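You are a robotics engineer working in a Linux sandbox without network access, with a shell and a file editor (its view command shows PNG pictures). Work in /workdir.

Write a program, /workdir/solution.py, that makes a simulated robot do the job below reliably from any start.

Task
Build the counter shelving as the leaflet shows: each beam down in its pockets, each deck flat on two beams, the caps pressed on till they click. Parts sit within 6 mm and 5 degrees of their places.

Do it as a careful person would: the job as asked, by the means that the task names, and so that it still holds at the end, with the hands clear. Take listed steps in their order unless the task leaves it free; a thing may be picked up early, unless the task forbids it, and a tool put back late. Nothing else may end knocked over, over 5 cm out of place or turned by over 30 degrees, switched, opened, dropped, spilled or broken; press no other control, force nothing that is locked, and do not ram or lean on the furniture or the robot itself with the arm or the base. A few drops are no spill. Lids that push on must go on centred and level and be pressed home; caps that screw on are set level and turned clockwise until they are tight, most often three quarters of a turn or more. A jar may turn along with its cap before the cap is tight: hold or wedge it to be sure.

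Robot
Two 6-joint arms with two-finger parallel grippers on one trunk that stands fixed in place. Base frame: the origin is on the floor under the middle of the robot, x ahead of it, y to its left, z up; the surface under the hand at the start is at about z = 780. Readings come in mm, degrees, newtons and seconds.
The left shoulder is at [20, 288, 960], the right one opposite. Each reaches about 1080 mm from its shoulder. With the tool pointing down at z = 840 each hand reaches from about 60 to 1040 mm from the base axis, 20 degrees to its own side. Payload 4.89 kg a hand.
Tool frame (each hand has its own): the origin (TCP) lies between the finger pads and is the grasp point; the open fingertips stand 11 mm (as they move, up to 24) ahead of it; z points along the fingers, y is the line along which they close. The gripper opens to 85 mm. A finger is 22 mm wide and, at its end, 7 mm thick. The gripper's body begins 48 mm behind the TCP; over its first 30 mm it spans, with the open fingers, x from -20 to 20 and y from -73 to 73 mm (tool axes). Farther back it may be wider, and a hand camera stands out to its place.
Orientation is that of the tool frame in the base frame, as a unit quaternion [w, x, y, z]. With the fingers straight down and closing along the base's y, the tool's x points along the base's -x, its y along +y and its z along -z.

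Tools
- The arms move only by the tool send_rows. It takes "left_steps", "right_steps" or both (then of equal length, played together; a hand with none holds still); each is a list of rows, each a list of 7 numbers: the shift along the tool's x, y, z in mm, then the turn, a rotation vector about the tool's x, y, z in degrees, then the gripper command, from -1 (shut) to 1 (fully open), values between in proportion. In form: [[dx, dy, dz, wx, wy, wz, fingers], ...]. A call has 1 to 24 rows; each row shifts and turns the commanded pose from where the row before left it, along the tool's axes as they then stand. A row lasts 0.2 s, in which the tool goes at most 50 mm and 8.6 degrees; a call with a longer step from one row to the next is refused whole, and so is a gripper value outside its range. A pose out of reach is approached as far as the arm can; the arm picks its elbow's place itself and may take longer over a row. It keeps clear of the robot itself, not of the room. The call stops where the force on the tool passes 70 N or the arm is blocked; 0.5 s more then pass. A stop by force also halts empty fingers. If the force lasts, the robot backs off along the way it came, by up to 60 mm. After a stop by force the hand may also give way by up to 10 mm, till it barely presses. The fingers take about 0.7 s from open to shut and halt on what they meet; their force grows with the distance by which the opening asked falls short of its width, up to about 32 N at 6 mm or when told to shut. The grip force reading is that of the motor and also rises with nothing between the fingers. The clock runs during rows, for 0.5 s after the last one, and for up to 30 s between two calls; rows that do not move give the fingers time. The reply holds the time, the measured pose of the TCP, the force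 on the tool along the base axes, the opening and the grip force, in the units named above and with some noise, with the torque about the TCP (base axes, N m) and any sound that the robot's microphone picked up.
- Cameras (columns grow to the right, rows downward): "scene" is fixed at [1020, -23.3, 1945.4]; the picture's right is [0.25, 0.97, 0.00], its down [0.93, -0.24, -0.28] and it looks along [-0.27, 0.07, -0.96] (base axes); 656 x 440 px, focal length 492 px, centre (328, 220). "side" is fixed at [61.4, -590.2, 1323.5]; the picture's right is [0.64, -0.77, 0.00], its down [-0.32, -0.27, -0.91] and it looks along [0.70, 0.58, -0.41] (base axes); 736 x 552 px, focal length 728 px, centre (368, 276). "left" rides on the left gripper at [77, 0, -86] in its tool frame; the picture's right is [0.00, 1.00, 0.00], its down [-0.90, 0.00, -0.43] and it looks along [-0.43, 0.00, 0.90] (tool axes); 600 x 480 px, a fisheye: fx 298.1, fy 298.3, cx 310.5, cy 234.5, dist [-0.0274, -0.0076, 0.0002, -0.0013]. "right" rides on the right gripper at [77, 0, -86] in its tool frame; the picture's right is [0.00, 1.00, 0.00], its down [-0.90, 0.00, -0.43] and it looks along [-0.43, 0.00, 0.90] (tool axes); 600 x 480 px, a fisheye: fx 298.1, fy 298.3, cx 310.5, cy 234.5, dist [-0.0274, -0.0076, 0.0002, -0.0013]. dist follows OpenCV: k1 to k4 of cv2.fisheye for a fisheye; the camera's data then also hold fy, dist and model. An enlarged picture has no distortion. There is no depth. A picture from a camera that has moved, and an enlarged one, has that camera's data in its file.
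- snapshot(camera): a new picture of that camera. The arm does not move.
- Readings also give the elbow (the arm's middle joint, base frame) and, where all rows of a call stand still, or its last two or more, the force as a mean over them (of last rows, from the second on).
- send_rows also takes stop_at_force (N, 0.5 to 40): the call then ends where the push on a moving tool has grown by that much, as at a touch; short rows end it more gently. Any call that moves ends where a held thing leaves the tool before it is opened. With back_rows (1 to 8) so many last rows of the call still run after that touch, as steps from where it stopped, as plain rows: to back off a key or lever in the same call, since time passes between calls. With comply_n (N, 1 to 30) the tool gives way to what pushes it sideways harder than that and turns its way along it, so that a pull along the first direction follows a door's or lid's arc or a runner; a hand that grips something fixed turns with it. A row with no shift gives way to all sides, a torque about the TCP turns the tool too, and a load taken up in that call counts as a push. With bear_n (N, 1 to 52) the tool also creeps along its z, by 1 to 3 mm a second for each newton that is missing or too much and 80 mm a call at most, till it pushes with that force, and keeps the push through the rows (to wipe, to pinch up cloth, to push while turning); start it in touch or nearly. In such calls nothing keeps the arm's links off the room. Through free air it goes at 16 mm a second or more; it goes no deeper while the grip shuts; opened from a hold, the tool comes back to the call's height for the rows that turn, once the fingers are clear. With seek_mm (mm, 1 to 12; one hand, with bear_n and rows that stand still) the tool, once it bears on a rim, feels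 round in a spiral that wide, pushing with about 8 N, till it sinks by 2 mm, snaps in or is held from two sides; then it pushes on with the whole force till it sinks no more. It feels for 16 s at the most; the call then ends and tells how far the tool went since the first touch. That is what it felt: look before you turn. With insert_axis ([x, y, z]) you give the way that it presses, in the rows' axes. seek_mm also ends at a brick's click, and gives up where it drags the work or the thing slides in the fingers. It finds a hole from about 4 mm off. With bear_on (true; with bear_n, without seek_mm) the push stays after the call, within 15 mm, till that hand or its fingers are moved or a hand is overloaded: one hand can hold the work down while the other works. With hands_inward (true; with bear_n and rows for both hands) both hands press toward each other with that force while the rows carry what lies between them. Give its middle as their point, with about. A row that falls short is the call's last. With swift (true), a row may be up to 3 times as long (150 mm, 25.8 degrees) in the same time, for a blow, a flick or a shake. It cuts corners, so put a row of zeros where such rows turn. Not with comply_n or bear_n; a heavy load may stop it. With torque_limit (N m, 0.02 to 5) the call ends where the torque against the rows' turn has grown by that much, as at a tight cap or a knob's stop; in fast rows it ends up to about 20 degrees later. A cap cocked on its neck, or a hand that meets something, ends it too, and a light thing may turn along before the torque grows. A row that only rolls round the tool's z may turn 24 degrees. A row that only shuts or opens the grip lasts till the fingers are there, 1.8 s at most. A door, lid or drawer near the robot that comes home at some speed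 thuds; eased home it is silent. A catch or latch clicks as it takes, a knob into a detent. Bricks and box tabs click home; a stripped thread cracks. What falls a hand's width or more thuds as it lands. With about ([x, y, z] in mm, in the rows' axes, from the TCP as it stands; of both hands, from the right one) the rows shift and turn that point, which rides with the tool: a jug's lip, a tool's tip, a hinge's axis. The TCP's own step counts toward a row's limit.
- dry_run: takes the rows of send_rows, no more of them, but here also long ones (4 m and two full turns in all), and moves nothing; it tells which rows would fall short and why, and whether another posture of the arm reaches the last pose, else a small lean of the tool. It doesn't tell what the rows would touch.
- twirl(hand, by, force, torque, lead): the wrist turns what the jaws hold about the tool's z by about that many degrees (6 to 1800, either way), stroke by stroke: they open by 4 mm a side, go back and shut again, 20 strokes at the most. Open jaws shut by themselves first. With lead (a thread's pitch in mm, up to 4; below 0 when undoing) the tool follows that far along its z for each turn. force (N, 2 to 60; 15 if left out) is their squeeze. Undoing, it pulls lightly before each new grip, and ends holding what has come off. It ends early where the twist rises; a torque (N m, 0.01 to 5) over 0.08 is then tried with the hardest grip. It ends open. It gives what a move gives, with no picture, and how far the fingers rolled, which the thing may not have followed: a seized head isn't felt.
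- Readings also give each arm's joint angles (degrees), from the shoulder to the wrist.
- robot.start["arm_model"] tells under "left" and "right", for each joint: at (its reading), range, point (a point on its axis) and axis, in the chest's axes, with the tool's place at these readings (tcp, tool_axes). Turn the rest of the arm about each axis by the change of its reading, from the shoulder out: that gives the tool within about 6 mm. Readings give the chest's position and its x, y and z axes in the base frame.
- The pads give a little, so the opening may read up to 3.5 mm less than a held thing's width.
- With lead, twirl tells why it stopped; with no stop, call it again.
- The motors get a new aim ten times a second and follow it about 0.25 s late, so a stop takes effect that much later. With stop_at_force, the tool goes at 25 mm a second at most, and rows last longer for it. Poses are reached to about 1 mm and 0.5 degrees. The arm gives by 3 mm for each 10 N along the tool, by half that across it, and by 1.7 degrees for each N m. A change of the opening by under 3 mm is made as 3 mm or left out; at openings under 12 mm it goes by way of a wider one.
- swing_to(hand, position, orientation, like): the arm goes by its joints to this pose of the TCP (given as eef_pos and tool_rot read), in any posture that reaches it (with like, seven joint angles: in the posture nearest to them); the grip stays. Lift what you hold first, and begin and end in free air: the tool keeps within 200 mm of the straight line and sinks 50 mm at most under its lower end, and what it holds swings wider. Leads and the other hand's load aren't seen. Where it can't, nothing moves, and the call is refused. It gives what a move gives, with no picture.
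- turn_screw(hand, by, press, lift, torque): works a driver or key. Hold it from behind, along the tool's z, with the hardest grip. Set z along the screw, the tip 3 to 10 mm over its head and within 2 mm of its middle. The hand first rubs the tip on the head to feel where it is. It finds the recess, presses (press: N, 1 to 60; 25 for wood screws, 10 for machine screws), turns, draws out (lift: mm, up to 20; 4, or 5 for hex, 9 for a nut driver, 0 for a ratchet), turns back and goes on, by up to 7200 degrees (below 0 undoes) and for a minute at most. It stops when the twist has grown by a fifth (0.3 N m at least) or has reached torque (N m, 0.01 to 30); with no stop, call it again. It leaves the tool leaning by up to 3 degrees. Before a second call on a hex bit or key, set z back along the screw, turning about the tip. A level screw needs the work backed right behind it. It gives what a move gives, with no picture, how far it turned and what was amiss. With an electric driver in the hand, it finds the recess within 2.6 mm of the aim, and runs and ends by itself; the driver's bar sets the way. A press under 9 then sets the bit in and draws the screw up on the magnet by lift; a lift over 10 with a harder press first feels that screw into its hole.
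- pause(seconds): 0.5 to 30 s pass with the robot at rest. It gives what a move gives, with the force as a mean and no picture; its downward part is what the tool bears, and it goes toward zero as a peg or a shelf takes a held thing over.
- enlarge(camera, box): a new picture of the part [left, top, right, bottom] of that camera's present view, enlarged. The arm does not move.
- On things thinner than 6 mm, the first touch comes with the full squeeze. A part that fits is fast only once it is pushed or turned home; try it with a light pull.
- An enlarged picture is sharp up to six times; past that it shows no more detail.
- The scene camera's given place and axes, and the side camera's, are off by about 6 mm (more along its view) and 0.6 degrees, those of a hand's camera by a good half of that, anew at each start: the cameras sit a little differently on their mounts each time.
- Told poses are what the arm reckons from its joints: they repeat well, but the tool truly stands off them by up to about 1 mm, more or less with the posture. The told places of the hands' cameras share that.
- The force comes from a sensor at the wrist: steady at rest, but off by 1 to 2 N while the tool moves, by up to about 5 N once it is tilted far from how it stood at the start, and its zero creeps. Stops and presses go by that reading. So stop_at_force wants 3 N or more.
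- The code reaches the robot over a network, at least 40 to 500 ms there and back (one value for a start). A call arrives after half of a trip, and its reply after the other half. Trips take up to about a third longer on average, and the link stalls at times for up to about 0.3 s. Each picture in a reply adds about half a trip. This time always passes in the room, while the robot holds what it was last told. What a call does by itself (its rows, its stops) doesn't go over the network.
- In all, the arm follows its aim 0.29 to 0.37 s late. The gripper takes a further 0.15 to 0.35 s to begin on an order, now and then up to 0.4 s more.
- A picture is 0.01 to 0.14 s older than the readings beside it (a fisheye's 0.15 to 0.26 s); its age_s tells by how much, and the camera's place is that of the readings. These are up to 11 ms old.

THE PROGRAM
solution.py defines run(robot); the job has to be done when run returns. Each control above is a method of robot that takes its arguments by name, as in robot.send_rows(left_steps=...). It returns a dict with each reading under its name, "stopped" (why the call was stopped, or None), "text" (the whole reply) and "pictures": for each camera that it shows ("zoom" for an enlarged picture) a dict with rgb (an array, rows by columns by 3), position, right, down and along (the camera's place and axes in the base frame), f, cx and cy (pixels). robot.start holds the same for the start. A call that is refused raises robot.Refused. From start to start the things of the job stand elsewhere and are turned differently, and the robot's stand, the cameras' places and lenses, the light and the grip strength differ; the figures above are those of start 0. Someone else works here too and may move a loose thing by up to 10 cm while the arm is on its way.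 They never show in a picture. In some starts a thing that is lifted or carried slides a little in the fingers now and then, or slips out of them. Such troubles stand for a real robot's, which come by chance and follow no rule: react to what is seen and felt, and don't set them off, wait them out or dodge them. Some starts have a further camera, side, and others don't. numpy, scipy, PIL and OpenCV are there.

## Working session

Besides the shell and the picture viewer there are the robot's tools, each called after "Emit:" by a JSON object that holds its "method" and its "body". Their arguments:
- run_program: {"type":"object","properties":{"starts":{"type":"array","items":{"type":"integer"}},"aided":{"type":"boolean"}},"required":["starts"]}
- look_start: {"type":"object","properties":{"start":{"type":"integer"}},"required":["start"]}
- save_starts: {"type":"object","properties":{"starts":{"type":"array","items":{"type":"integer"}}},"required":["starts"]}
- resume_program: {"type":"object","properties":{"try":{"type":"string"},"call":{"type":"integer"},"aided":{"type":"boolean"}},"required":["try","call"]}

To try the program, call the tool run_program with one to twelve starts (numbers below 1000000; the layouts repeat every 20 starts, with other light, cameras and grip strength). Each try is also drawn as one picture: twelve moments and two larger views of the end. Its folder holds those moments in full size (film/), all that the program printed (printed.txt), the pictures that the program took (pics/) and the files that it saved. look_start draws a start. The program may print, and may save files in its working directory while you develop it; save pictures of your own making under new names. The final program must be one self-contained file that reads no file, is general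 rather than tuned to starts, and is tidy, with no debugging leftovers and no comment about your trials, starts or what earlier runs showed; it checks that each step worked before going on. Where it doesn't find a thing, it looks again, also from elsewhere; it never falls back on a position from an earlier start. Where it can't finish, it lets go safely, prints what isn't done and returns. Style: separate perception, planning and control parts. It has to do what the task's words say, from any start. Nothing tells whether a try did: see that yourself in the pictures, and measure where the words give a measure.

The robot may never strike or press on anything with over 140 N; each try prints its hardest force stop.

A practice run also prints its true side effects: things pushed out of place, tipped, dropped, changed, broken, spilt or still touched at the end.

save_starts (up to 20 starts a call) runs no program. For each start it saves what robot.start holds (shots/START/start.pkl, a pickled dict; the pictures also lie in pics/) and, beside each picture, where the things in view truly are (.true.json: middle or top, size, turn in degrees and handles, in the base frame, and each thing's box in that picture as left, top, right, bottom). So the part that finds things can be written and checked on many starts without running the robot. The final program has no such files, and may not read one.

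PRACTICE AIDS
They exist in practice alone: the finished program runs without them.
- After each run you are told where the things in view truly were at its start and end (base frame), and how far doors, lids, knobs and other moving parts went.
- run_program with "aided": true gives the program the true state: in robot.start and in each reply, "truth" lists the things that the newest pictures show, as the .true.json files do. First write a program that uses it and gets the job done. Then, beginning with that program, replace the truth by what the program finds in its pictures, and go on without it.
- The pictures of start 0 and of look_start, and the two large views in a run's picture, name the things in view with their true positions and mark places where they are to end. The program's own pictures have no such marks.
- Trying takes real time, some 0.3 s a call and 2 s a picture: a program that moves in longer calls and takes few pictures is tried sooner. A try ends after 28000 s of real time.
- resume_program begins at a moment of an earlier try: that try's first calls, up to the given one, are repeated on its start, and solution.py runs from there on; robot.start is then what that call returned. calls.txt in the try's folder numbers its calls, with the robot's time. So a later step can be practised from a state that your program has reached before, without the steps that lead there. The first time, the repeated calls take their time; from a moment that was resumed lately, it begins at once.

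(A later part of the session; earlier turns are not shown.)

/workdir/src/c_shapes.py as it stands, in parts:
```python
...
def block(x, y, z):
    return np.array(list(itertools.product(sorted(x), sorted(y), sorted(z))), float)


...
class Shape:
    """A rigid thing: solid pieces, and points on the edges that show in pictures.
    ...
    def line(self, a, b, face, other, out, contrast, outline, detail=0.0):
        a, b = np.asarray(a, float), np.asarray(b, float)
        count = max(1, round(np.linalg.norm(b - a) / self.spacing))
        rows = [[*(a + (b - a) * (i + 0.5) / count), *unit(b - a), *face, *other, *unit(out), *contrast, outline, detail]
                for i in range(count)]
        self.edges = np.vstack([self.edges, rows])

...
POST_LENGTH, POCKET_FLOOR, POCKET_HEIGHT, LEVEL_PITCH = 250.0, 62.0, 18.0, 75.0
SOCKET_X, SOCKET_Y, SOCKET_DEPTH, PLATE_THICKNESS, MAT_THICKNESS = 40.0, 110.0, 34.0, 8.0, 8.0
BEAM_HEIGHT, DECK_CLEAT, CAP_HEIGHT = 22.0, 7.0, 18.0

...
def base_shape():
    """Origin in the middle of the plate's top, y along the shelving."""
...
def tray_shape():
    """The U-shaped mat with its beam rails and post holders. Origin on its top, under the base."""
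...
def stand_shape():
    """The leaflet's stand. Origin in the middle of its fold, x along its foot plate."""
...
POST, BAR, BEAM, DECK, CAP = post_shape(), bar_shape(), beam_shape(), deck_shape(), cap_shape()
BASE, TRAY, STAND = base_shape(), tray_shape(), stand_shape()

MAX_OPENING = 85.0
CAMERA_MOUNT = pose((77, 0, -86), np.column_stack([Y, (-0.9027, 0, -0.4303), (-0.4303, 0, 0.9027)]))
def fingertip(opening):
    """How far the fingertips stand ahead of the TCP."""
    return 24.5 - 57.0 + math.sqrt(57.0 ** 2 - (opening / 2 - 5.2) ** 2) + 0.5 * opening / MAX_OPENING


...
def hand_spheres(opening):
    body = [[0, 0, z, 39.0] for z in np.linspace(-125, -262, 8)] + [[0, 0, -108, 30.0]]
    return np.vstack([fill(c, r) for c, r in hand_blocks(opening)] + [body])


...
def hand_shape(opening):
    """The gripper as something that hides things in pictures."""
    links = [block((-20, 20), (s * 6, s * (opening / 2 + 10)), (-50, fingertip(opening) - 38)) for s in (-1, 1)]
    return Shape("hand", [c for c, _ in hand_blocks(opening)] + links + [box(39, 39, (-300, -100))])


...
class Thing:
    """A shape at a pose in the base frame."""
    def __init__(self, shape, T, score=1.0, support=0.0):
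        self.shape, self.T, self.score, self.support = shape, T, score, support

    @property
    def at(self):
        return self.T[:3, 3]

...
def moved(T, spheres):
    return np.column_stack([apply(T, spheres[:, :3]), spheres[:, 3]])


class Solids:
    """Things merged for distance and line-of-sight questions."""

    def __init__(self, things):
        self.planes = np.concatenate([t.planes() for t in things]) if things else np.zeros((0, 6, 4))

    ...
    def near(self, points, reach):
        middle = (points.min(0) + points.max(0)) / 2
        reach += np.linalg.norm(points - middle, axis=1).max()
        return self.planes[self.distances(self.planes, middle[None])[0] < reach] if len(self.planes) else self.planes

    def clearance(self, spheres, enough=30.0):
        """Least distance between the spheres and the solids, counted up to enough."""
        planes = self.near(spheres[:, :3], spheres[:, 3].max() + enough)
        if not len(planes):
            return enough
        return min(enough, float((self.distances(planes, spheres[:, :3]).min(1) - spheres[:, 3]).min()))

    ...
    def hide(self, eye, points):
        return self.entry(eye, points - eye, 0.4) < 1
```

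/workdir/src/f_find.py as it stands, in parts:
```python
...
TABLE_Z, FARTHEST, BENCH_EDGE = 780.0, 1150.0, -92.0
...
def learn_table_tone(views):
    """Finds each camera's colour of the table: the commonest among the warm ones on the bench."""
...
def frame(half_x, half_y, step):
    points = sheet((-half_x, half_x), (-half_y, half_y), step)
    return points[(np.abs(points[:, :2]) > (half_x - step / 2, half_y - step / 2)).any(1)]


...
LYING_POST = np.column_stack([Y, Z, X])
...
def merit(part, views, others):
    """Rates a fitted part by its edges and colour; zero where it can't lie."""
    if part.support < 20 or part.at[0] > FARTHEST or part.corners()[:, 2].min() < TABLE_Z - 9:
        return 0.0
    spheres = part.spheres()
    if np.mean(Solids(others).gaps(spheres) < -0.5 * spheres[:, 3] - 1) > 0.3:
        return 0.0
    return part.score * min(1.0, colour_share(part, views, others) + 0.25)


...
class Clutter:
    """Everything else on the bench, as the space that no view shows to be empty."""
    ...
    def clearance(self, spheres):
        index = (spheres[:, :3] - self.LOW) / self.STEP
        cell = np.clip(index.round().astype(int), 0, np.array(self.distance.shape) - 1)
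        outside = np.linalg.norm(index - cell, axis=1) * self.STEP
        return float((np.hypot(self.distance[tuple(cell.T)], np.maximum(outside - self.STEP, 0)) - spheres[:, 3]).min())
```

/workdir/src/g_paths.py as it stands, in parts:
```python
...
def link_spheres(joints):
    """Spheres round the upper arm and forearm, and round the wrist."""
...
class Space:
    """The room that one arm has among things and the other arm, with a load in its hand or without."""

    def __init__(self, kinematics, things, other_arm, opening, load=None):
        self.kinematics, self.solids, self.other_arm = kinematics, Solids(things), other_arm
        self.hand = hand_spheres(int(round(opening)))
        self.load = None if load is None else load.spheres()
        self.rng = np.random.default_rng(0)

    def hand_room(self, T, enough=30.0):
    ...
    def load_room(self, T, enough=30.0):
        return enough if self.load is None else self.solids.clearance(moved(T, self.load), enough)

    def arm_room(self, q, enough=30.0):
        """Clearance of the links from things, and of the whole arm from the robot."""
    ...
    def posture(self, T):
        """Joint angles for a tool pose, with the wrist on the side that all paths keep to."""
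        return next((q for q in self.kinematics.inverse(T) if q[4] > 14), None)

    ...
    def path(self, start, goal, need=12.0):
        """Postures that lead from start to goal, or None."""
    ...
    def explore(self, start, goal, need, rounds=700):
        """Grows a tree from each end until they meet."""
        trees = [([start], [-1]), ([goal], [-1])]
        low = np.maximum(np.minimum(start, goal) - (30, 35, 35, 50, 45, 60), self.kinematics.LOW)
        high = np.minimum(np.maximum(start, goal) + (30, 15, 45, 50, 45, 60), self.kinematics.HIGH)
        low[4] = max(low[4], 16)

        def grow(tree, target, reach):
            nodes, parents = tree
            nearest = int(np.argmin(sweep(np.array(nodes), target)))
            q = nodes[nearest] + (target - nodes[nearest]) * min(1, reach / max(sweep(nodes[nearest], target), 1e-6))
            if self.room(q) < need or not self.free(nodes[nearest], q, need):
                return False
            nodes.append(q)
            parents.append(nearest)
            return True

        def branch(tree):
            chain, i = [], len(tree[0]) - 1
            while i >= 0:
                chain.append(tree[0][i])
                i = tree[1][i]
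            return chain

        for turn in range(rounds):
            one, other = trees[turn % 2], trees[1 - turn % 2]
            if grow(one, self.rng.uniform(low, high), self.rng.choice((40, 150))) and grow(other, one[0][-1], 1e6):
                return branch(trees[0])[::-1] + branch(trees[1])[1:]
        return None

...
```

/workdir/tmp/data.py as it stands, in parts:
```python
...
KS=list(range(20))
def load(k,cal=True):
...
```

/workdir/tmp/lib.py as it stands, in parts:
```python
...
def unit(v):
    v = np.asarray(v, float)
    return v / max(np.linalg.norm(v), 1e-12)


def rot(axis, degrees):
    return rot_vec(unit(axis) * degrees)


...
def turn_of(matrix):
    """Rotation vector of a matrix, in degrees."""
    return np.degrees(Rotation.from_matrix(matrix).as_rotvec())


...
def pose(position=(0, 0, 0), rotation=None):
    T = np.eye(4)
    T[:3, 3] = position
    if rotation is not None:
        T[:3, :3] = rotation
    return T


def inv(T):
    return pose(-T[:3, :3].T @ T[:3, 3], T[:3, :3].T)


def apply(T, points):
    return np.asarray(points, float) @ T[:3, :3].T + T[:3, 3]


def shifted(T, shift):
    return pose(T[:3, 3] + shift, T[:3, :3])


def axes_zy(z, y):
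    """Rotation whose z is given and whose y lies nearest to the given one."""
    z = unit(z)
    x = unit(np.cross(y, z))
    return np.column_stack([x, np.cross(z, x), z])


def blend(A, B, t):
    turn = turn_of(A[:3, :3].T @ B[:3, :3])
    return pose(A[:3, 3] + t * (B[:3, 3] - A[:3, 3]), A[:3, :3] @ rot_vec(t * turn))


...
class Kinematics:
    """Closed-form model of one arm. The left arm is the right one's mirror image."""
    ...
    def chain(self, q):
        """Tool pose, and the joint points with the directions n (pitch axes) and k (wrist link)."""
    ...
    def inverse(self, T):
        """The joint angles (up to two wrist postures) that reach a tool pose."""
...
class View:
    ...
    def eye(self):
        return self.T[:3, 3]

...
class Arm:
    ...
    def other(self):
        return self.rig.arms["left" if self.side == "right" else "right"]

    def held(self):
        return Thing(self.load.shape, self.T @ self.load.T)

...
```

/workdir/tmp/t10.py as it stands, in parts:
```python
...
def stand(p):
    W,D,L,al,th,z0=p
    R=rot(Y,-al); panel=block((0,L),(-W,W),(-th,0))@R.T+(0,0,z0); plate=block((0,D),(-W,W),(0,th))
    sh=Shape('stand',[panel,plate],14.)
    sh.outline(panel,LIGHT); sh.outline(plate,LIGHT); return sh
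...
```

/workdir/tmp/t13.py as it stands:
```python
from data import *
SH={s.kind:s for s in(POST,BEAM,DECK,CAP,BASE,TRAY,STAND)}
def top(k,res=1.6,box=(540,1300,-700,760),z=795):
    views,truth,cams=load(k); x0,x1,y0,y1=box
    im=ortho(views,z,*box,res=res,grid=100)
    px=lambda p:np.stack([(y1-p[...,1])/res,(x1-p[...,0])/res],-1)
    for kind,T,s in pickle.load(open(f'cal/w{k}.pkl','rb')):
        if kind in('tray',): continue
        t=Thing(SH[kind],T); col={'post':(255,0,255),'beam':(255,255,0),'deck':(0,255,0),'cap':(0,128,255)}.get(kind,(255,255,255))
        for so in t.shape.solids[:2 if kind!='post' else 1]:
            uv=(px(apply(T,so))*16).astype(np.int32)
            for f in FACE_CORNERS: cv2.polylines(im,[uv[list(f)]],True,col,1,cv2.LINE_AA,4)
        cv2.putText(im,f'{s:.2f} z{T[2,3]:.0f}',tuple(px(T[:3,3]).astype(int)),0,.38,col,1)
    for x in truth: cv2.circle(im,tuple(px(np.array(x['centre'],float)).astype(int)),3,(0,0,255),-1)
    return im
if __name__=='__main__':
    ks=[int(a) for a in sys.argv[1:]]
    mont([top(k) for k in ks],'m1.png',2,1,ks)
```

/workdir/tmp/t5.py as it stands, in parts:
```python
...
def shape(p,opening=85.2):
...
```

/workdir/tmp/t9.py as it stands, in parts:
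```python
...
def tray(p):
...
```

View /workdir/tmp/m1.png

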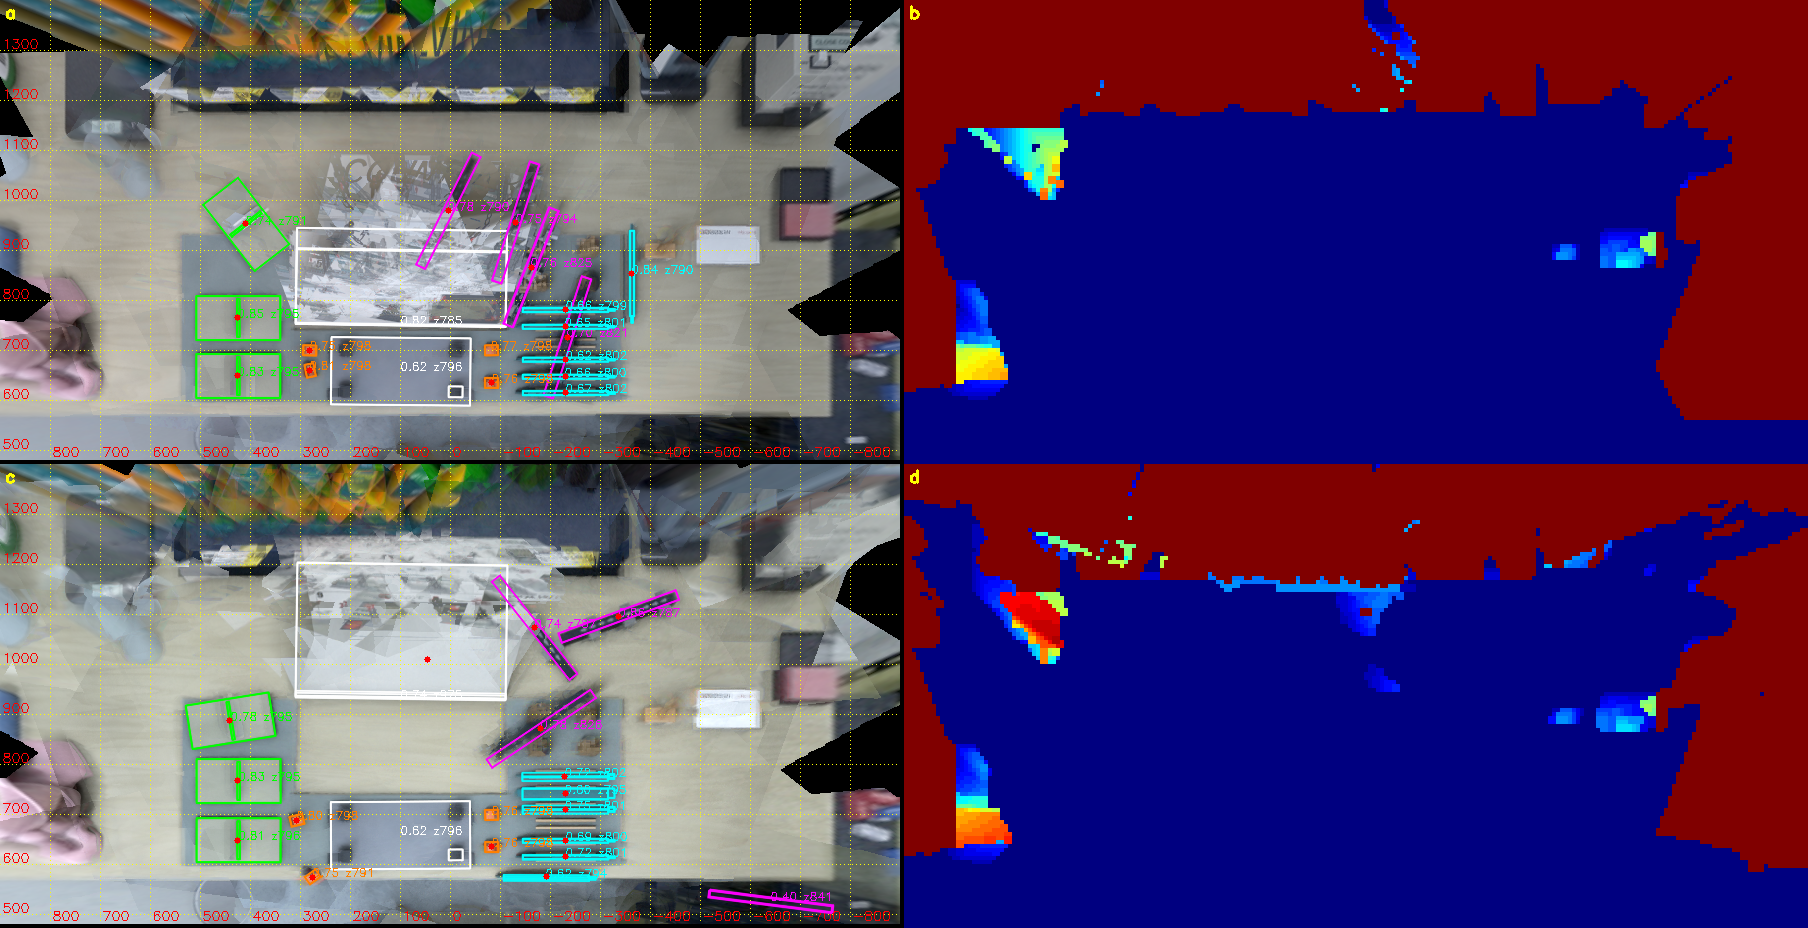

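```bash
cd /workdir; python3 - <<'EOF'
p='src/c_shapes.py'; s=open(p).read()
s=s.replace('''    def __init__(self, things):
        self.planes =''','''    def __init__(self, things, clutter=None):
        self.clutter = clutter
        self.planes =''')
s=s.replace('''        planes = self.near(spheres[:, :3], spheres[:, 3].max() + enough)
        if not len(planes):''','''        enough = min(enough, self.clutter.clearance(spheres)) if self.clutter else enough
        planes = self.near(spheres[:, :3], spheres[:, 3].max() + max(enough, 0))
        if not len(planes):''')
s=s.replace('''        self.shape, self.T, self.score, self.support = shape, T, score, support
''','''        self.shape, self.T, self.score, self.support, self.merit = shape, T, score, support, score
''')
open(p,'w').write(s)
p='src/g_paths.py'; s=open(p).read()
s=s.replace('''    def __init__(self, kinematics, things, other_arm, opening, load=None):
        self.kinematics, self.solids, self.other_arm = kinematics, Solids(things), other_arm''','''    def __init__(self, kinematics, solids, other_arm, opening, load=None):
        self.kinematics, self.solids, self.other_arm = kinematics, solids, other_arm''')
s=s.replace("        self.rng = np.random.default_rng(0)\n","").replace("self.rng.","rng.").replace("        trees = [([start], [-1]), ([goal], [-1])]\n","        trees, rng = [([start], [-1]), ([goal], [-1])], np.random.default_rng(0)\n")
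open(p,'w').write(s)
p='src/f_find.py'; s=open(p).read()
s=s.replace('''    spheres = part.spheres()
    if np.mean''','''    if any(other.shape is TRAY and apply(inv(other.T), part.at)[0] < BENCH_EDGE - 8 for other in others):
        return 0.0
    spheres = part.spheres()
    if np.mean''')
open(p,'w').write(s)
EOF
cat > src/h_plans.py <<'EOF'


# ---------------------------------------------------------------- planning: the scene and the places of the parts

TABLE = Shape("table", [block((BENCH_EDGE, 900), (-1300, 1300), (-400, -MAT_THICKNESS))])
TRUNK = Shape("trunk", [block((-200, 150), (-600, 600), (0, 830))])
ACROSS = rot(Z, 90)


class Scene:
    """What is known of the bench: the fixtures, the loose parts and the parts already built in."""

    def __init__(self, tray, stand, base):
        self.tray, self.stand, self.base = tray, stand, base
        self.table = Thing(TABLE, pose((*tray.at[:2], TABLE_Z + MAT_THICKNESS), tray.T[:3, :3]))
        self.loose, self.built, self.clutter = [], {}, None

    def things(self, *without):
        every = [self.tray, self.stand, self.base, *self.loose, *self.built.values()]
        return [thing for thing in every if thing and not any(thing is other for other in without)]

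    def solids(self, *without):
        return Solids([self.table, Thing(TRUNK, np.eye(4)), *self.things(*without)], self.clutter)


class Slot:
    """The place of one part in the shelving. i tells front (-1) or rear (1), j right (-1) or left (1)."""

    def __init__(self, shape, i=0, j=0, level=0):
        self.shape, self.i, self.j, self.level = shape, i, j, level
        floor = POCKET_FLOOR + level * LEVEL_PITCH
        height = {POST: POST_LENGTH / 2, BEAM: floor + BEAM_HEIGHT / 2, DECK: floor + BEAM_HEIGHT,
                  CAP: POST_LENGTH + CAP_ROOF - CAP_HEIGHT / 2}[shape]
        self.local = pose((i * SOCKET_X, j * SOCKET_Y, height), ACROSS)

    def __str__(self):
        words = [("front", "", "rear")[self.i + 1], ("right", "", "left")[self.j + 1], self.shape.kind]
        return " ".join(word for word in words if word) + (f" of level {self.level + 1}" if self.shape in (BEAM, DECK) else "")

    def routes(self):
        """Ways in, as shifts from the seat in the base plate's axes: from free air, over a hover, to the seat."""
        top = POST_LENGTH + 35 - self.local[2, 3]
        if self.shape is POST:
            return [[75 * Z, 41 * Z, 0 * Z]]
        if self.shape is DECK:
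            return [[top * Z, 16 * Z, 0 * Z]]
        if self.shape is CAP:
            return [[65 * Z, 24 * Z, 0 * Z]]
        inward, over = -self.i * X, 26 * Z
        return [[36 * inward + max(top, 50) * Z, 36 * inward + over, 15 * inward + over, over, 0 * Z],
                [-70 * inward + over, -15 * inward + over, over, 0 * Z]]


def leaflet():
    """The steps in the leaflet's order; the slots of one step may be filled in any order."""
    corners = [(1, 1), (1, -1), (-1, 1), (-1, -1)]
    steps = [[Slot(POST, i, j) for i, j in corners]]
    for level in range(3):
        steps += [[Slot(BEAM, i, 0, level) for i in (1, -1)], [Slot(DECK, 0, 0, level)]]
    return steps + [[Slot(CAP, i, j) for i, j in corners]]


# ---------------------------------------------------------------- planning: grasps

class Grasp:
    """A tool pose in a part's frame. A skew grasp turns the part as the fingers shut, to end as held."""

    def __init__(self, T, width, cost, spot, held=None, opening=None):
        self.T, self.width, self.cost, self.spot = T, width, cost, spot
        self.held = inv(T) if held is None else held
        self.opening = opening or width + 16

    def skewed(self, axis, degrees):
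        about = pose(self.spot) @ pose(rotation=rot(axis, degrees)) @ pose(-self.spot)
        opening = self.opening + 24 * math.tan(math.radians(abs(degrees)))
        return Grasp(about @ self.T, self.width, self.cost + 10 + abs(degrees), self.spot, self.held, opening)


def pinches(closing, width, approaches, spots, bites, tilts, cost=0.0):
    """Grasps whose pads reach a bite (mm) beyond a spot, for each tilt in the plane of the pads."""
    for approach, spot, bite, tilt, roll in itertools.product(approaches, spots, bites, tilts, (1, -1)):
        z = rot(closing, tilt) @ approach
        tip = spot + (bite - 11 * abs(math.sin(math.radians(tilt)))) * approach
        yield Grasp(pose(tip - fingertip(width) * z, axes_zy(z, roll * closing)), width,
                    cost + 0.6 * (max(bites) - bite) + 0.05 * np.linalg.norm(spot) + 0.03 * abs(tilt), spot)


def both(*values):
    return sorted({sign * value for value in values for sign in (1, -1)})


@functools.lru_cache(None)
def grasps_of(shape):
    if shape is POST:
        spots, tilts = [z * Z for z in (-116, -100, -84, -26, -12, 50, 64, 117)], both(0, 15, 30, 42, 54)
        grasps = [*pinches(X, 20, (Y, -Y), spots, (5, 10), tilts),
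                  *pinches(Y, 14, (X, -X), spots + [z * Z for z in (-55, 20, 95)], (3, 9), tilts),
                  *pinches(X, 20, [-Z], [125 * Z], [18], both(0, 15, 30)),
                  *pinches(Y, 14, [-Z], [125 * Z], [30], both(0, 15, 30, 45), -6)]
    elif shape is BEAM:
        spots = [x * X for x in both(0, 12, 24, 45, 70)]
        grasps = [*pinches(Y, 8, [-Z], spots, (1, 7), both(0, 12, 24, 40)),
                  *pinches(Y, 8, [Z], spots, (1, 7), both(0, 24)),
                  *pinches(Z, 22, (Y, -Y), spots, (2.5, 7), both(0, 12, 24), 10)]
    elif shape is DECK:
        grasps = [*pinches(X, 5, [-Z], [(0, y, 17) for y in both(0, 12, 24)], [9], both(0, 10, 20, 32, 45))]
    else:
        tilts = both(0, 15, 30, 45)
        grasps = [*pinches(Y, 20, (Z, -Z), [0 * Z], [5], tilts), *pinches(Y, 20, (X, -X), [0 * Z], (3, 9), tilts),
                  *pinches(X, 26, (Z, -Z), [0 * Z], [5], tilts, 2), *pinches(X, 26, (Y, -Y), [0 * Z], [6], tilts, 2),
                  *pinches(Z, 18, (X, -X, Y, -Y), [0 * Z], [6], tilts, 8)]
    own = Solids([Thing(shape, np.eye(4))])
    return [g for g in grasps if own.clearance(moved(g.T, hand_spheres(g.width + 4))) > 1.2]


@functools.lru_cache(None)
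def skew_grasps_of(shape):
    length = Z if shape is POST else X
    skews = [g.skewed(axis, degrees) for g in grasps_of(shape) for degrees in both(15, 30)
             for axis in (length, np.cross(length, g.T[:3, 1])) if abs(g.T[:3, 1] @ length) < 0.5]
    own = Solids([Thing(shape, np.eye(4))])
    return [g for g in skews if own.clearance(moved(g.T, hand_spheres(round(g.opening)))) > 2.5]


SIGHTS = {POST: [(0, 0, -110), (0, 0, -80)], BEAM: [(s * 98, 0, 8) for s in (-1, 1)],
          DECK: [(s * 40, t * 44, 4) for s in (-1, 1) for t in (-1, 1)], CAP: [(0, 0, -30)]}


def sight_cost(shape, grasp):
    """Nothing if the hand's camera sees the end of the held part that has to be guided."""
    points = apply(grasp.held, SIGHTS[shape])
    local = apply(inv(CAMERA_MOUNT), points)
    off = np.degrees(np.arctan2(np.linalg.norm(local[:, :2] * (0.8, 1), axis=1), local[:, 2]))
    off[Solids([Thing(hand_shape(grasp.width), np.eye(4))]).hide(CAMERA_MOUNT[:3, 3], points)] = 90
    return float(np.clip(np.sort(off)[0 if shape is BEAM else len(off) // 2] - 33, 0, 25))


class Pick:
    """A way to take a part: the arm, the grasp, and the tool's poses before, at and after it."""

    def __init__(self, arm, part, grasp, back, cost):
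        self.arm, self.part, self.grasp, self.back, self.cost = arm, part, grasp, back, cost
        self.lifts = None

    @property
    def T(self):
        return self.part.T @ self.grasp.T


class Placing:
    """A way to put a held part down: the part's poses along the route, and the slot if it has one."""

    def __init__(self, poses, cost, slot=None):
        self.poses, self.cost, self.slot = poses, cost, slot


def comfort_cost(q, kinematics):
    """Grows as a posture nears a joint's end, the stretched elbow or the wrist's dead point."""
    margin = np.minimum(q - kinematics.LOW, kinematics.HIGH - q)
    margin[4] = min(margin[4], q[4] - 14)
    return float(np.maximum(12 - margin, 0).sum())


def room_cost(room):
    return 1.5 * max(7 - room, 0) + 4 * max(2.5 - room, 0)


class Planner:
    """Chooses grasps and routes for one part among the other things of the scene."""

    def __init__(self, scene, part):
        self.scene, self.part = scene, part
        self.solids = scene.solids(part)
        self.near = Solids([t for t in scene.things(part) if t is not scene.tray] + [Thing(FITTINGS, scene.tray.T)], scene.clutter)
        self.floor = Solids([scene.table, Thing(MATS, scene.tray.T)])

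    def space(self, arm, opening, load=None):
        return Space(arm.kinematics, self.solids, arm.parked_other, opening, load)

    def hand_room(self, T, opening):
        """The hand's clearance, where a finger's width over the table is as good as plenty."""
        hand = moved(T, hand_spheres(round(opening)))
        low = self.floor.clearance(hand, 10)
        return min(self.near.clearance(hand, 10), 10 if low > 1 else low - 1)

    def picks(self, arms, grasps):
        """The grasps that an arm can reach and shut, cheapest first."""
        found = []
        for grasp in grasps:
            T = self.part.T @ grasp.T
            if T[2, 2] > 0.1 or T[2, 3] - 100 * T[2, 2] < TABLE_Z + 40:
                continue
            postures = [(arm, self.space(arm, 0).posture(T)) for arm in arms]
            postures = [(arm, q) for arm, q in postures if q is not None]
            room = self.hand_room(T, grasp.opening) if postures else -1
            room = min(room, self.hand_room(T, grasp.width)) if room > 0.5 else room
            if room > 0.5:
                cost = grasp.cost + room_cost(room) + 8 * max(0.6 + T[2, 2], 0)
                found += [Pick(arm, self.part, grasp, None, cost + comfort_cost(q, arm.kinematics)) for arm, q in postures]
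        return sorted(found, key=lambda pick: pick.cost)

    def complete(self, pick):
        """Finds the way to the grasp and the way out with the part. Tells whether there are such."""
        if pick.lifts is None:
            space, T = self.space(pick.arm, pick.grasp.opening), pick.T
            ways = [-T[:3, 2], unit(Z - T[:3, 2] - (Z @ T[:3, 1]) * T[:3, 1])]
            pick.back = next((70 * way for way in ways if self.passable(space, [T, shifted(T, 70 * way)], pick.grasp.opening, 0.5)), None)
            pick.lifts = [] if pick.back is None else self.way_out(pick)
        return bool(pick.lifts)

    def passable(self, space, poses, opening, need, load_need=None):
        """Whether the arm can follow straight lines through tool poses with that much room."""
        for A, B in zip(poses, poses[1:]):
            postures = space.line(A, B, 12.0)
            if postures is None or min(space.arm_room(q) for q in postures[::3] + postures[-1:]) < 3:
                return False
            for t in np.linspace(0, 1, len(postures)):
                T = blend(A, B, t)
                if self.hand_room(T, opening) < need or load_need is not None and t > 0 and space.load_room(T, 5) < load_need:
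                    return False
        return True

    def way_out(self, pick):
        """Tool poses that bring the part from where it lies into free air."""
        T, grasp = pick.T, pick.grasp
        space = self.space(pick.arm, grasp.width, Thing(self.part.shape, grasp.held))
        need = min(space.load_room(T), 0) - 0.7
        if need < -9:
            return []
        home = unit((pick.arm.shoulder - T[:3, 3]) * (1, 1, 0))
        along = (T @ grasp.held)[:3, 2 if self.part.shape is POST else 0]
        along = along * np.sign(along @ (T[:3, 3] - (T @ grasp.held)[:3, 3] - 100 * T[:3, 2]))
        routes = [[60 * Z], [15 * Z, 60 * Z + 25 * home], [10 * Z, 50 * Z + 60 * home]]
        for far in (30, 70, 120, 180, 250):
            for way in (along, home, -Y, Y, unit(home - Y), unit(home + Y)):
                routes += [[up * Z, up * Z + far * way, 60 * Z + far * way + 20 * home] for up in (4, 18, 45)]
        for route in routes:
            poses = [shifted(T, shift) for shift in route]
            if space.load_room(poses[-1], 10) > 8 and all(space.load_room(P, 5) > need for P in poses) \
                    and self.passable(space, [T, *poses], grasp.width, 0.3, need):
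                pick.cost += 0.04 * np.linalg.norm(route[-1])
                return poses
        return []

    def placing(self, arm, grasp, poses, cost, slot=None):
        """The placing through these poses of the part, if hand and arm have room for it; else None."""
        tools, opening = [P @ inv(grasp.held) for P in poses], grasp.width + 12
        space = self.space(arm, opening)
        q = space.posture(tools[-1])
        room = -1 if q is None else self.hand_room(tools[-1], opening)
        if room < 1 or not self.passable(space, tools, grasp.width, 2.0 if slot else 0.5):
            return None
        if not self.passable(space, [tools[-1], tools[-1] @ pose(-30 * Z)], opening, 1):
            return None
        return Placing(poses, cost + room_cost(room) + comfort_cost(q, arm.kinematics), slot)

    def insertions(self, arm, grasp, slots):
        base = self.scene.base.T
        for rank, slot in enumerate(slots):
            for symmetry, route in itertools.product(slot.shape.symmetries, slot.routes()):
                poses = [base @ shifted(slot.local, shift) @ symmetry for shift in route]
                placing = self.placing(arm, grasp, poses, 7 * rank + sight_cost(slot.shape, grasp), slot)
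                if placing:
                    yield placing

    def direct(self, picks, slots):
        """The best pair of a pick and an insertion with the same grasp, or None."""
        best, lowest = None, np.inf
        for pick in sorted(picks, key=lambda pick: pick.cost + sight_cost(self.part.shape, pick.grasp)):
            if pick.cost + sight_cost(self.part.shape, pick.grasp) >= lowest:
                break
            placing = min(self.insertions(pick.arm, pick.grasp, slots), key=lambda p: p.cost, default=None)
            if placing and pick.cost + placing.cost < lowest and self.complete(pick):
                best, lowest = (pick, placing), pick.cost + placing.cost
        return best
EOF
python3 - <<'EOF'
p='/workdir/src/c_shapes.py'; s=open(p).read()
s=s.replace("BEAM_HEIGHT, DECK_CLEAT, CAP_HEIGHT = 22.0, 7.0, 18.0","BEAM_HEIGHT, DECK_CLEAT, CAP_HEIGHT, CAP_ROOF = 22.0, 7.0, 18.0, 3.0")
s=s.replace('''BASE, TRAY, STAND = base_shape(), tray_shape(), stand_shape()
''','''BASE, TRAY, STAND = base_shape(), tray_shape(), stand_shape()
MATS, FITTINGS = Shape("mats", TRAY.solids[:3]), Shape("fittings", TRAY.solids[3:])
''')
open(p,'w').write(s)
EOF
cd tmp; cat > plan0.py <<'EOF'
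from data import *
from t13 import SH
START=pickle.load(open('/workdir/shots/0/start.pkl','rb'))
class A:
    def __init__(s,side):
        s.side=side; s.kinematics=Kinematics(side,START); s.shoulder=s.kinematics.base*s.kinematics.flip
    def parked(s):
        T=pose((400,-450*s.kinematics.flip[1],1150),np.diag([-1.,1,-1])); q=next(q for q in s.kinematics.inverse(T) if q[4]>14)
        return np.vstack([*link_spheres(s.kinematics.chain(q)[1]),moved(T,hand_spheres(85))[::4]])
ARMS=[A('right'),A('left')]
ARMS[0].parked_other,ARMS[1].parked_other=ARMS[1].parked(),ARMS[0].parked()
def scene_of(k):
    f=f'cal/c{k}.pkl'
    W=[Thing(SH[a],T,s) for a,T,s in pickle.load(open(f'cal/w{k}.pkl','rb'))]
    W=[t for t in W if t.at[0]>560]
    if not os.path.exists(f):
        views,truth,cams=load(k); learn_table_tone(views); pickle.dump((Clutter(views,W,W[1]),truth),open(f,'wb'))
    sc=Scene(W[1],W[0],W[2]); sc.loose=W[3:]; sc.clutter,truth=pickle.load(open(f,'rb'))
    for x in truth:
        if 'ving post' in x['name'] and min(np.linalg.norm(t.at-x['centre']) for t in sc.loose)>20:
            sc.loose.append(Thing(POST,pose(x['centre'],rot(Z,x['yaw']+90)@LYING_POST)))
    return sc
def say(t):
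    R=t.T[:3,:3]; return f'{t.at.round().astype(int)} az{math.degrees(math.atan2(R[1,2],R[0,2])):.0f} el{math.degrees(math.asin(R[2,2])):.0f} roll{math.degrees(math.asin(min(1,abs(R[2,0])))):.0f}'
def job(k):
    sc=scene_of(k); msg=f'== {k} stand pitch {turn_of(sc.stand.T[:3,:3])[1]:.0f} y{sc.stand.at[1]:.0f}\n'; slots=leaflet()[0]
    while slots:
        opts=[]; t0=time.time()
        for p in [t for t in sc.loose if t.shape is POST]:
            pl=Planner(sc,p); d=pl.direct(pl.picks(ARMS,grasps_of(POST)),slots)
            if d: opts.append(d)
        if not opts: break
        pick,pc=min(opts,key=lambda d:d[0].cost+d[1].cost); g=pick.grasp
        msg+=f'  {say(pick.part)} {pick.arm.side} w{g.width} z{g.spot[2]:.0f} tilt{math.degrees(math.asin(-g.T[2,2])):.0f} -> {pc.slot} cost {pick.cost:.0f}+{pc.cost:.0f} lifts{len(pick.lifts)} {time.time()-t0:.0f}s\n'
        sc.loose.remove(pick.part); slots.remove(pc.slot); sc.built[pc.slot]=Thing(POST,pc.poses[-1])
    for p in [t for t in sc.loose if t.shape is POST]:
        t0=time.time(); pl=Planner(sc,p); a=pl.picks(ARMS,grasps_of(POST)); b=pl.picks(ARMS,skew_grasps_of(POST))
        msg+=f'  LEFT {say(p)} picks {len(a)} ok {sum(pl.complete(x) for x in a[:8])} skew {len(b)} ok {sum(pl.complete(x) for x in b[:8])} {time.time()-t0:.0f}s\n'
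    return msg
if __name__=='__main__':
    from multiprocessing import Pool
    cv2.setNumThreads(1); t0=time.time(); print([len(grasps_of(s)) for s in(POST,BEAM,DECK,CAP)],len(skew_grasps_of(POST)),time.time()-t0)
    for m in Pool(2).imap(job,[int(a) for a in sys.argv[1:]] or [k for k in KS if k!=14]): print(m,end='',flush=True)
EOF
export OMP_NUM_THREADS=1; time timeout 560 python3 plan0.py 0 7
```

```text
[1186, 720, 90, 196] 7816 2.4311161041259766
== 0 stand pitch 0 y100
  [ 866 -161  825] az159 el-2 roll7 right w20 z117 tilt54 -> rear left post cost 26+3 lifts3 5s
  [ 726 -234  821] az162 el-2 roll1 right w20 z117 tilt54 -> rear right post cost 26+3 lifts1 4s
  LEFT [ 956 -130  794] az162 el3 roll2 picks 0 ok 0 skew 11 ok 4 1s
  LEFT [979   4 790] az154 el1 roll1 picks 0 ok 0 skew 0 ok 0 1s
== 7 stand pitch 87 y100
  [ 872 -182  826] az124 el-0 roll1 left w20 z117 tilt42 -> rear left post cost 13+11 lifts1 4s
  LEFT [1096 -336  787] az-70 el-0 roll1 picks 0 ok 0 skew 0 ok 0 0s
  LEFT [1073 -168  787] az38 el0 roll0 picks 26 ok 8 skew 61 ok 5 1s
  LEFT [1010   46  787] az-117 el0 roll0 picks 0 ok 0 skew 0 ok 0 0s
real	0m19.343s
user	0m28.255s
sys	0m1.965s
```

```bash
cd /workdir/tmp; export OMP_NUM_THREADS=1; time timeout 570 python3 plan0.py 1 2 3 4 5 6 8 9 10 11 12 13 15 16 17 18 19 | sed 's/ post cost//'
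```

```text
[1186, 720, 90, 196] 7816 2.3510801792144775
== 1 stand pitch 87 y46
  [ 767 -180  817] az132 el-7 roll5 left w20 z64 tilt15 -> rear left 12+23 lifts1 6s
  LEFT [ 965 -234  791] az83 el0 roll13 picks 5 ok 0 skew 13 ok 0 1s
  LEFT [ 859 -547  799] az-102 el-1 roll89 picks 14 ok 5 skew 101 ok 4 2s
  LEFT [1010 -113  788] az95 el1 roll0 picks 0 ok 0 skew 1 ok 0 1s
== 2 stand pitch 87 y44
  [ 835 -298  823] az174 el-1 roll13 right w20 z-26 tilt42 -> rear left 20+0 lifts2 14s
  [ 978 -245  793] az-168 el3 roll1 right w20 z-26 tilt42 -> rear right 8+2 lifts1 9s
  [ 837 -357  913] az-113 el90 roll0 right w14 z117 tilt42 -> front left 13+11 lifts1 5s
  LEFT [1002  -65  789] az-73 el-0 roll1 picks 0 ok 0 skew 0 ok 0 0s
== 3 stand pitch 87 y92
  [ 901 -267  825] az-174 el-0 roll1 right w20 z125 tilt60 -> rear left 18+0 lifts1 5s
  [ 895 -332  913] az-114 el90 roll0 right w14 z117 tilt42 -> rear right 13+11 lifts1 4s
  LEFT [1003 -123  788] az-73 el-0 roll1 picks 0 ok 0 skew 0 ok 0 0s
  LEFT [ 960 -196  791] az93 el0 roll11 picks 0 ok 0 skew 40 ok 1 1s
== 4 stand pitch 0 y51
  [ 750 -168  819] az147 el-4 roll2 right w20 z50 tilt30 -> rear left 6+0 lifts1 1s
  [ 840 -314  825] az178 el0 roll1 right w20 z50 tilt54 -> rear right 10+0 lifts1 1s
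  LEFT [ 963 -178  790] az-77 el-1 roll4 picks 0 ok 0 skew 25 ok 8 1s
  LEFT [981 -43 790] az-11 el-1 roll1 picks 0 ok 0 skew 0 ok 0 1s
== 5 stand pitch 3 y53
  [ 864 -396  798] az-91 el-0 roll0 right w20 z-26 tilt15 -> rear left 7+0 lifts2 6s
  [ 972 -380  787] az-82 el-0 roll0 right w20 z-26 tilt-15 -> front left 7+7 lifts1 5s
  [ 855 -206  914] az-58 el90 roll0 left w14 z117 tilt42 -> rear right 13+11 lifts1 3s
  LEFT [ 978 -166  789] az-61 el-1 roll1 picks 0 ok 0 skew 4 ok 4 1s
== 6 stand pitch -0 y59
  [ 761 -380  814] az-136 el-11 roll9 right w20 z50 tilt42 -> rear left 6+0 lifts1 10s
  [ 862 -393  795] az-149 el-3 roll7 right w20 z50 tilt54 -> rear right 7+0 lifts1 7s
  LEFT [1009  -96  791] az-89 el-0 roll1 picks 0 ok 0 skew 16 ok 8 1s
  LEFT [ 773 -138  825] az143 el11 roll57 picks 85 ok 0 skew 386 ok 0 2s
== 8 stand pitch 0 y106
  [ 894 -349  794] az11 el2 roll15 right w20 z64 tilt-0 -> rear left 9+25 lifts1 6s
  [ 975 -240  906] az-62 el90 roll0 right w14 z95 tilt30 -> rear right 13+17 lifts3 4s
  LEFT [ 948 -147  796] az157 el4 roll1 picks 4 ok 0 skew 31 ok 4 1s
  LEFT [977 -38 788] az147 el1 roll0 picks 0 ok 0 skew 0 ok 0 1s
== 9 stand pitch 0 y52
  [ 711 -173  829] az155 el-6 roll2 right w20 z50 tilt30 -> rear left 9+10 lifts1 6s
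  [ 772 -262  821] az117 el-3 roll1 left w20 z117 tilt54 -> rear right 15+3 lifts3 9s
  [ 815 -257  826] az163 el15 roll7 left w14 z125 tilt45 -> front left 31+8 lifts1 4s
  LEFT [979  -4 789] az-60 el-1 roll2 picks 1 ok 0 skew 3 ok 0 1s
== 10 stand pitch 0 y-43
  [ 971 -479  791] az111 el2 roll6 right w20 z-26 tilt42 -> rear left 8+0 lifts1 3s
  [ 797 -368  822] az115 el-4 roll2 right w20 z-12 tilt-0 -> rear right 6+4 lifts1 2s
  LEFT [ 986 -267  789] az155 el1 roll2 picks 6 ok 0 skew 7 ok 0 1s
  LEFT [ 926 -104  804] az127 el2 roll88 picks 0 ok 0 skew 45 ok 0 1s
== 11 stand pitch 2 y52
  [ 927 -375  793] az174 el0 roll1 right w20 z-26 tilt30 -> rear left 11+0 lifts1 4s
  [ 952 -245  905] az-127 el90 roll0 right w20 z117 tilt42 -> rear right 13+11 lifts2 3s
  LEFT [ 998 -195  790] az-71 el-0 roll1 picks 1 ok 0 skew 20 ok 0 1s
  LEFT [ 735 -229  815] az-177 el-7 roll1 picks 45 ok 0 skew 143 ok 0 3s
== 12 stand pitch 1 y-44
  [ 970 -363  793] az124 el2 roll6 right w20 z-12 tilt15 -> rear left 6+0 lifts1 16s
  LEFT [ 806 -376  823] az136 el-3 roll1 picks 89 ok 0 skew 456 ok 0 2s
  LEFT [ 716 -258  814] az168 el-0 roll5 picks 117 ok 0 skew 519 ok 3 4s
  LEFT [ 937 -131  805] az107 el2 roll88 picks 0 ok 0 skew 172 ok 6 1s
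== 13 stand pitch 0 y51
  [ 974 -206  914] az-118 el90 roll0 right w20 z125 tilt60 -> rear left 10+0 lifts1 1s
  [ 811 -184  817] az149 el-9 roll9 left w20 z50 tilt30 -> rear right 11+1 lifts1 1s
  LEFT [ 919 -391  794] az38 el3 roll6 picks 40 ok 5 skew 131 ok 8 1s
  LEFT [1035  -98  791] az-45 el-1 roll2 picks 0 ok 0 skew 0 ok 0 1s
== 15 stand pitch 85 y-56
  [ 851 -248  807] az150 el-3 roll87 right w14 z64 tilt30 -> rear left 10+12 lifts1 10s
  [ 713 -408  817] az156 el0 roll1 left w20 z117 tilt42 -> rear right 24+0 lifts1 3s
  [ 811 -405  824] az138 el-3 roll3 right w20 z50 tilt15 -> front left 8+20 lifts1 2s
  LEFT [1002 -198  787] az-92 el-0 roll2 picks 0 ok 0 skew 4 ok 1 1s
== 16 stand pitch 0 y53
  [ 793 -171  807] az-177 el3 roll41 left w20 z117 tilt42 -> rear left 15+12 lifts3 8s
  [ 755 -410  801] az-179 el0 roll90 right w14 z117 tilt30 -> rear right 14+21 lifts1 7s
  LEFT [ 868 -590  794] az-46 el0 roll1 picks 92 ok 5 skew 313 ok 6 1s
  LEFT [1047 -171  789] az144 el1 roll1 picks 0 ok 0 skew 0 ok 0 0s
== 17 stand pitch 0 y153
  LEFT [1034 -134  803] az70 el-1 roll4 picks 40 ok 2 skew 200 ok 8 1s
  LEFT [ 952 -175  792] az-179 el4 roll0 picks 38 ok 0 skew 36 ok 0 2s
  LEFT [980 -22 789] az-11 el-1 roll1 picks 0 ok 0 skew 0 ok 0 1s
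  LEFT [1001   69  789] az143 el1 roll1 picks 0 ok 0 skew 0 ok 0 0s
== 18 stand pitch 0 y149
  [ 874 -137  825] az121 el-1 roll0 left w20 z117 tilt54 -> rear left 13+3 lifts1 15s
  [ 731 -277  812] az118 el11 roll18 left w20 z-26 tilt42 -> rear right 25+0 lifts1 9s
  [ 938 -150  795] az19 el-4 roll2 right w20 z50 tilt-15 -> front left 19+25 lifts2 7s
  [ 982 -290  905] az-134 el90 roll0 right w14 z117 tilt54 -> front right 31+2 lifts3 4s
== 19 stand pitch 85 y53
  [ 857 -157  810] az110 el-10 roll19 left w20 z50 tilt42 -> rear left 9+3 lifts1 20s
  [ 765 -250  816] az89 el-0 roll0 right w20 z117 tilt54 -> rear right 10+0 lifts1 13s
  [ 859 -265  913] az133 el90 roll0 right w14 z117 tilt42 -> front left 13+11 lifts1 10s
  LEFT [976  20 787] az-84 el0 roll0 picks 0 ok 0 skew 0 ok 0 0s
real	3m17.736s
user	6m9.506s
sys	0m9.622s
```

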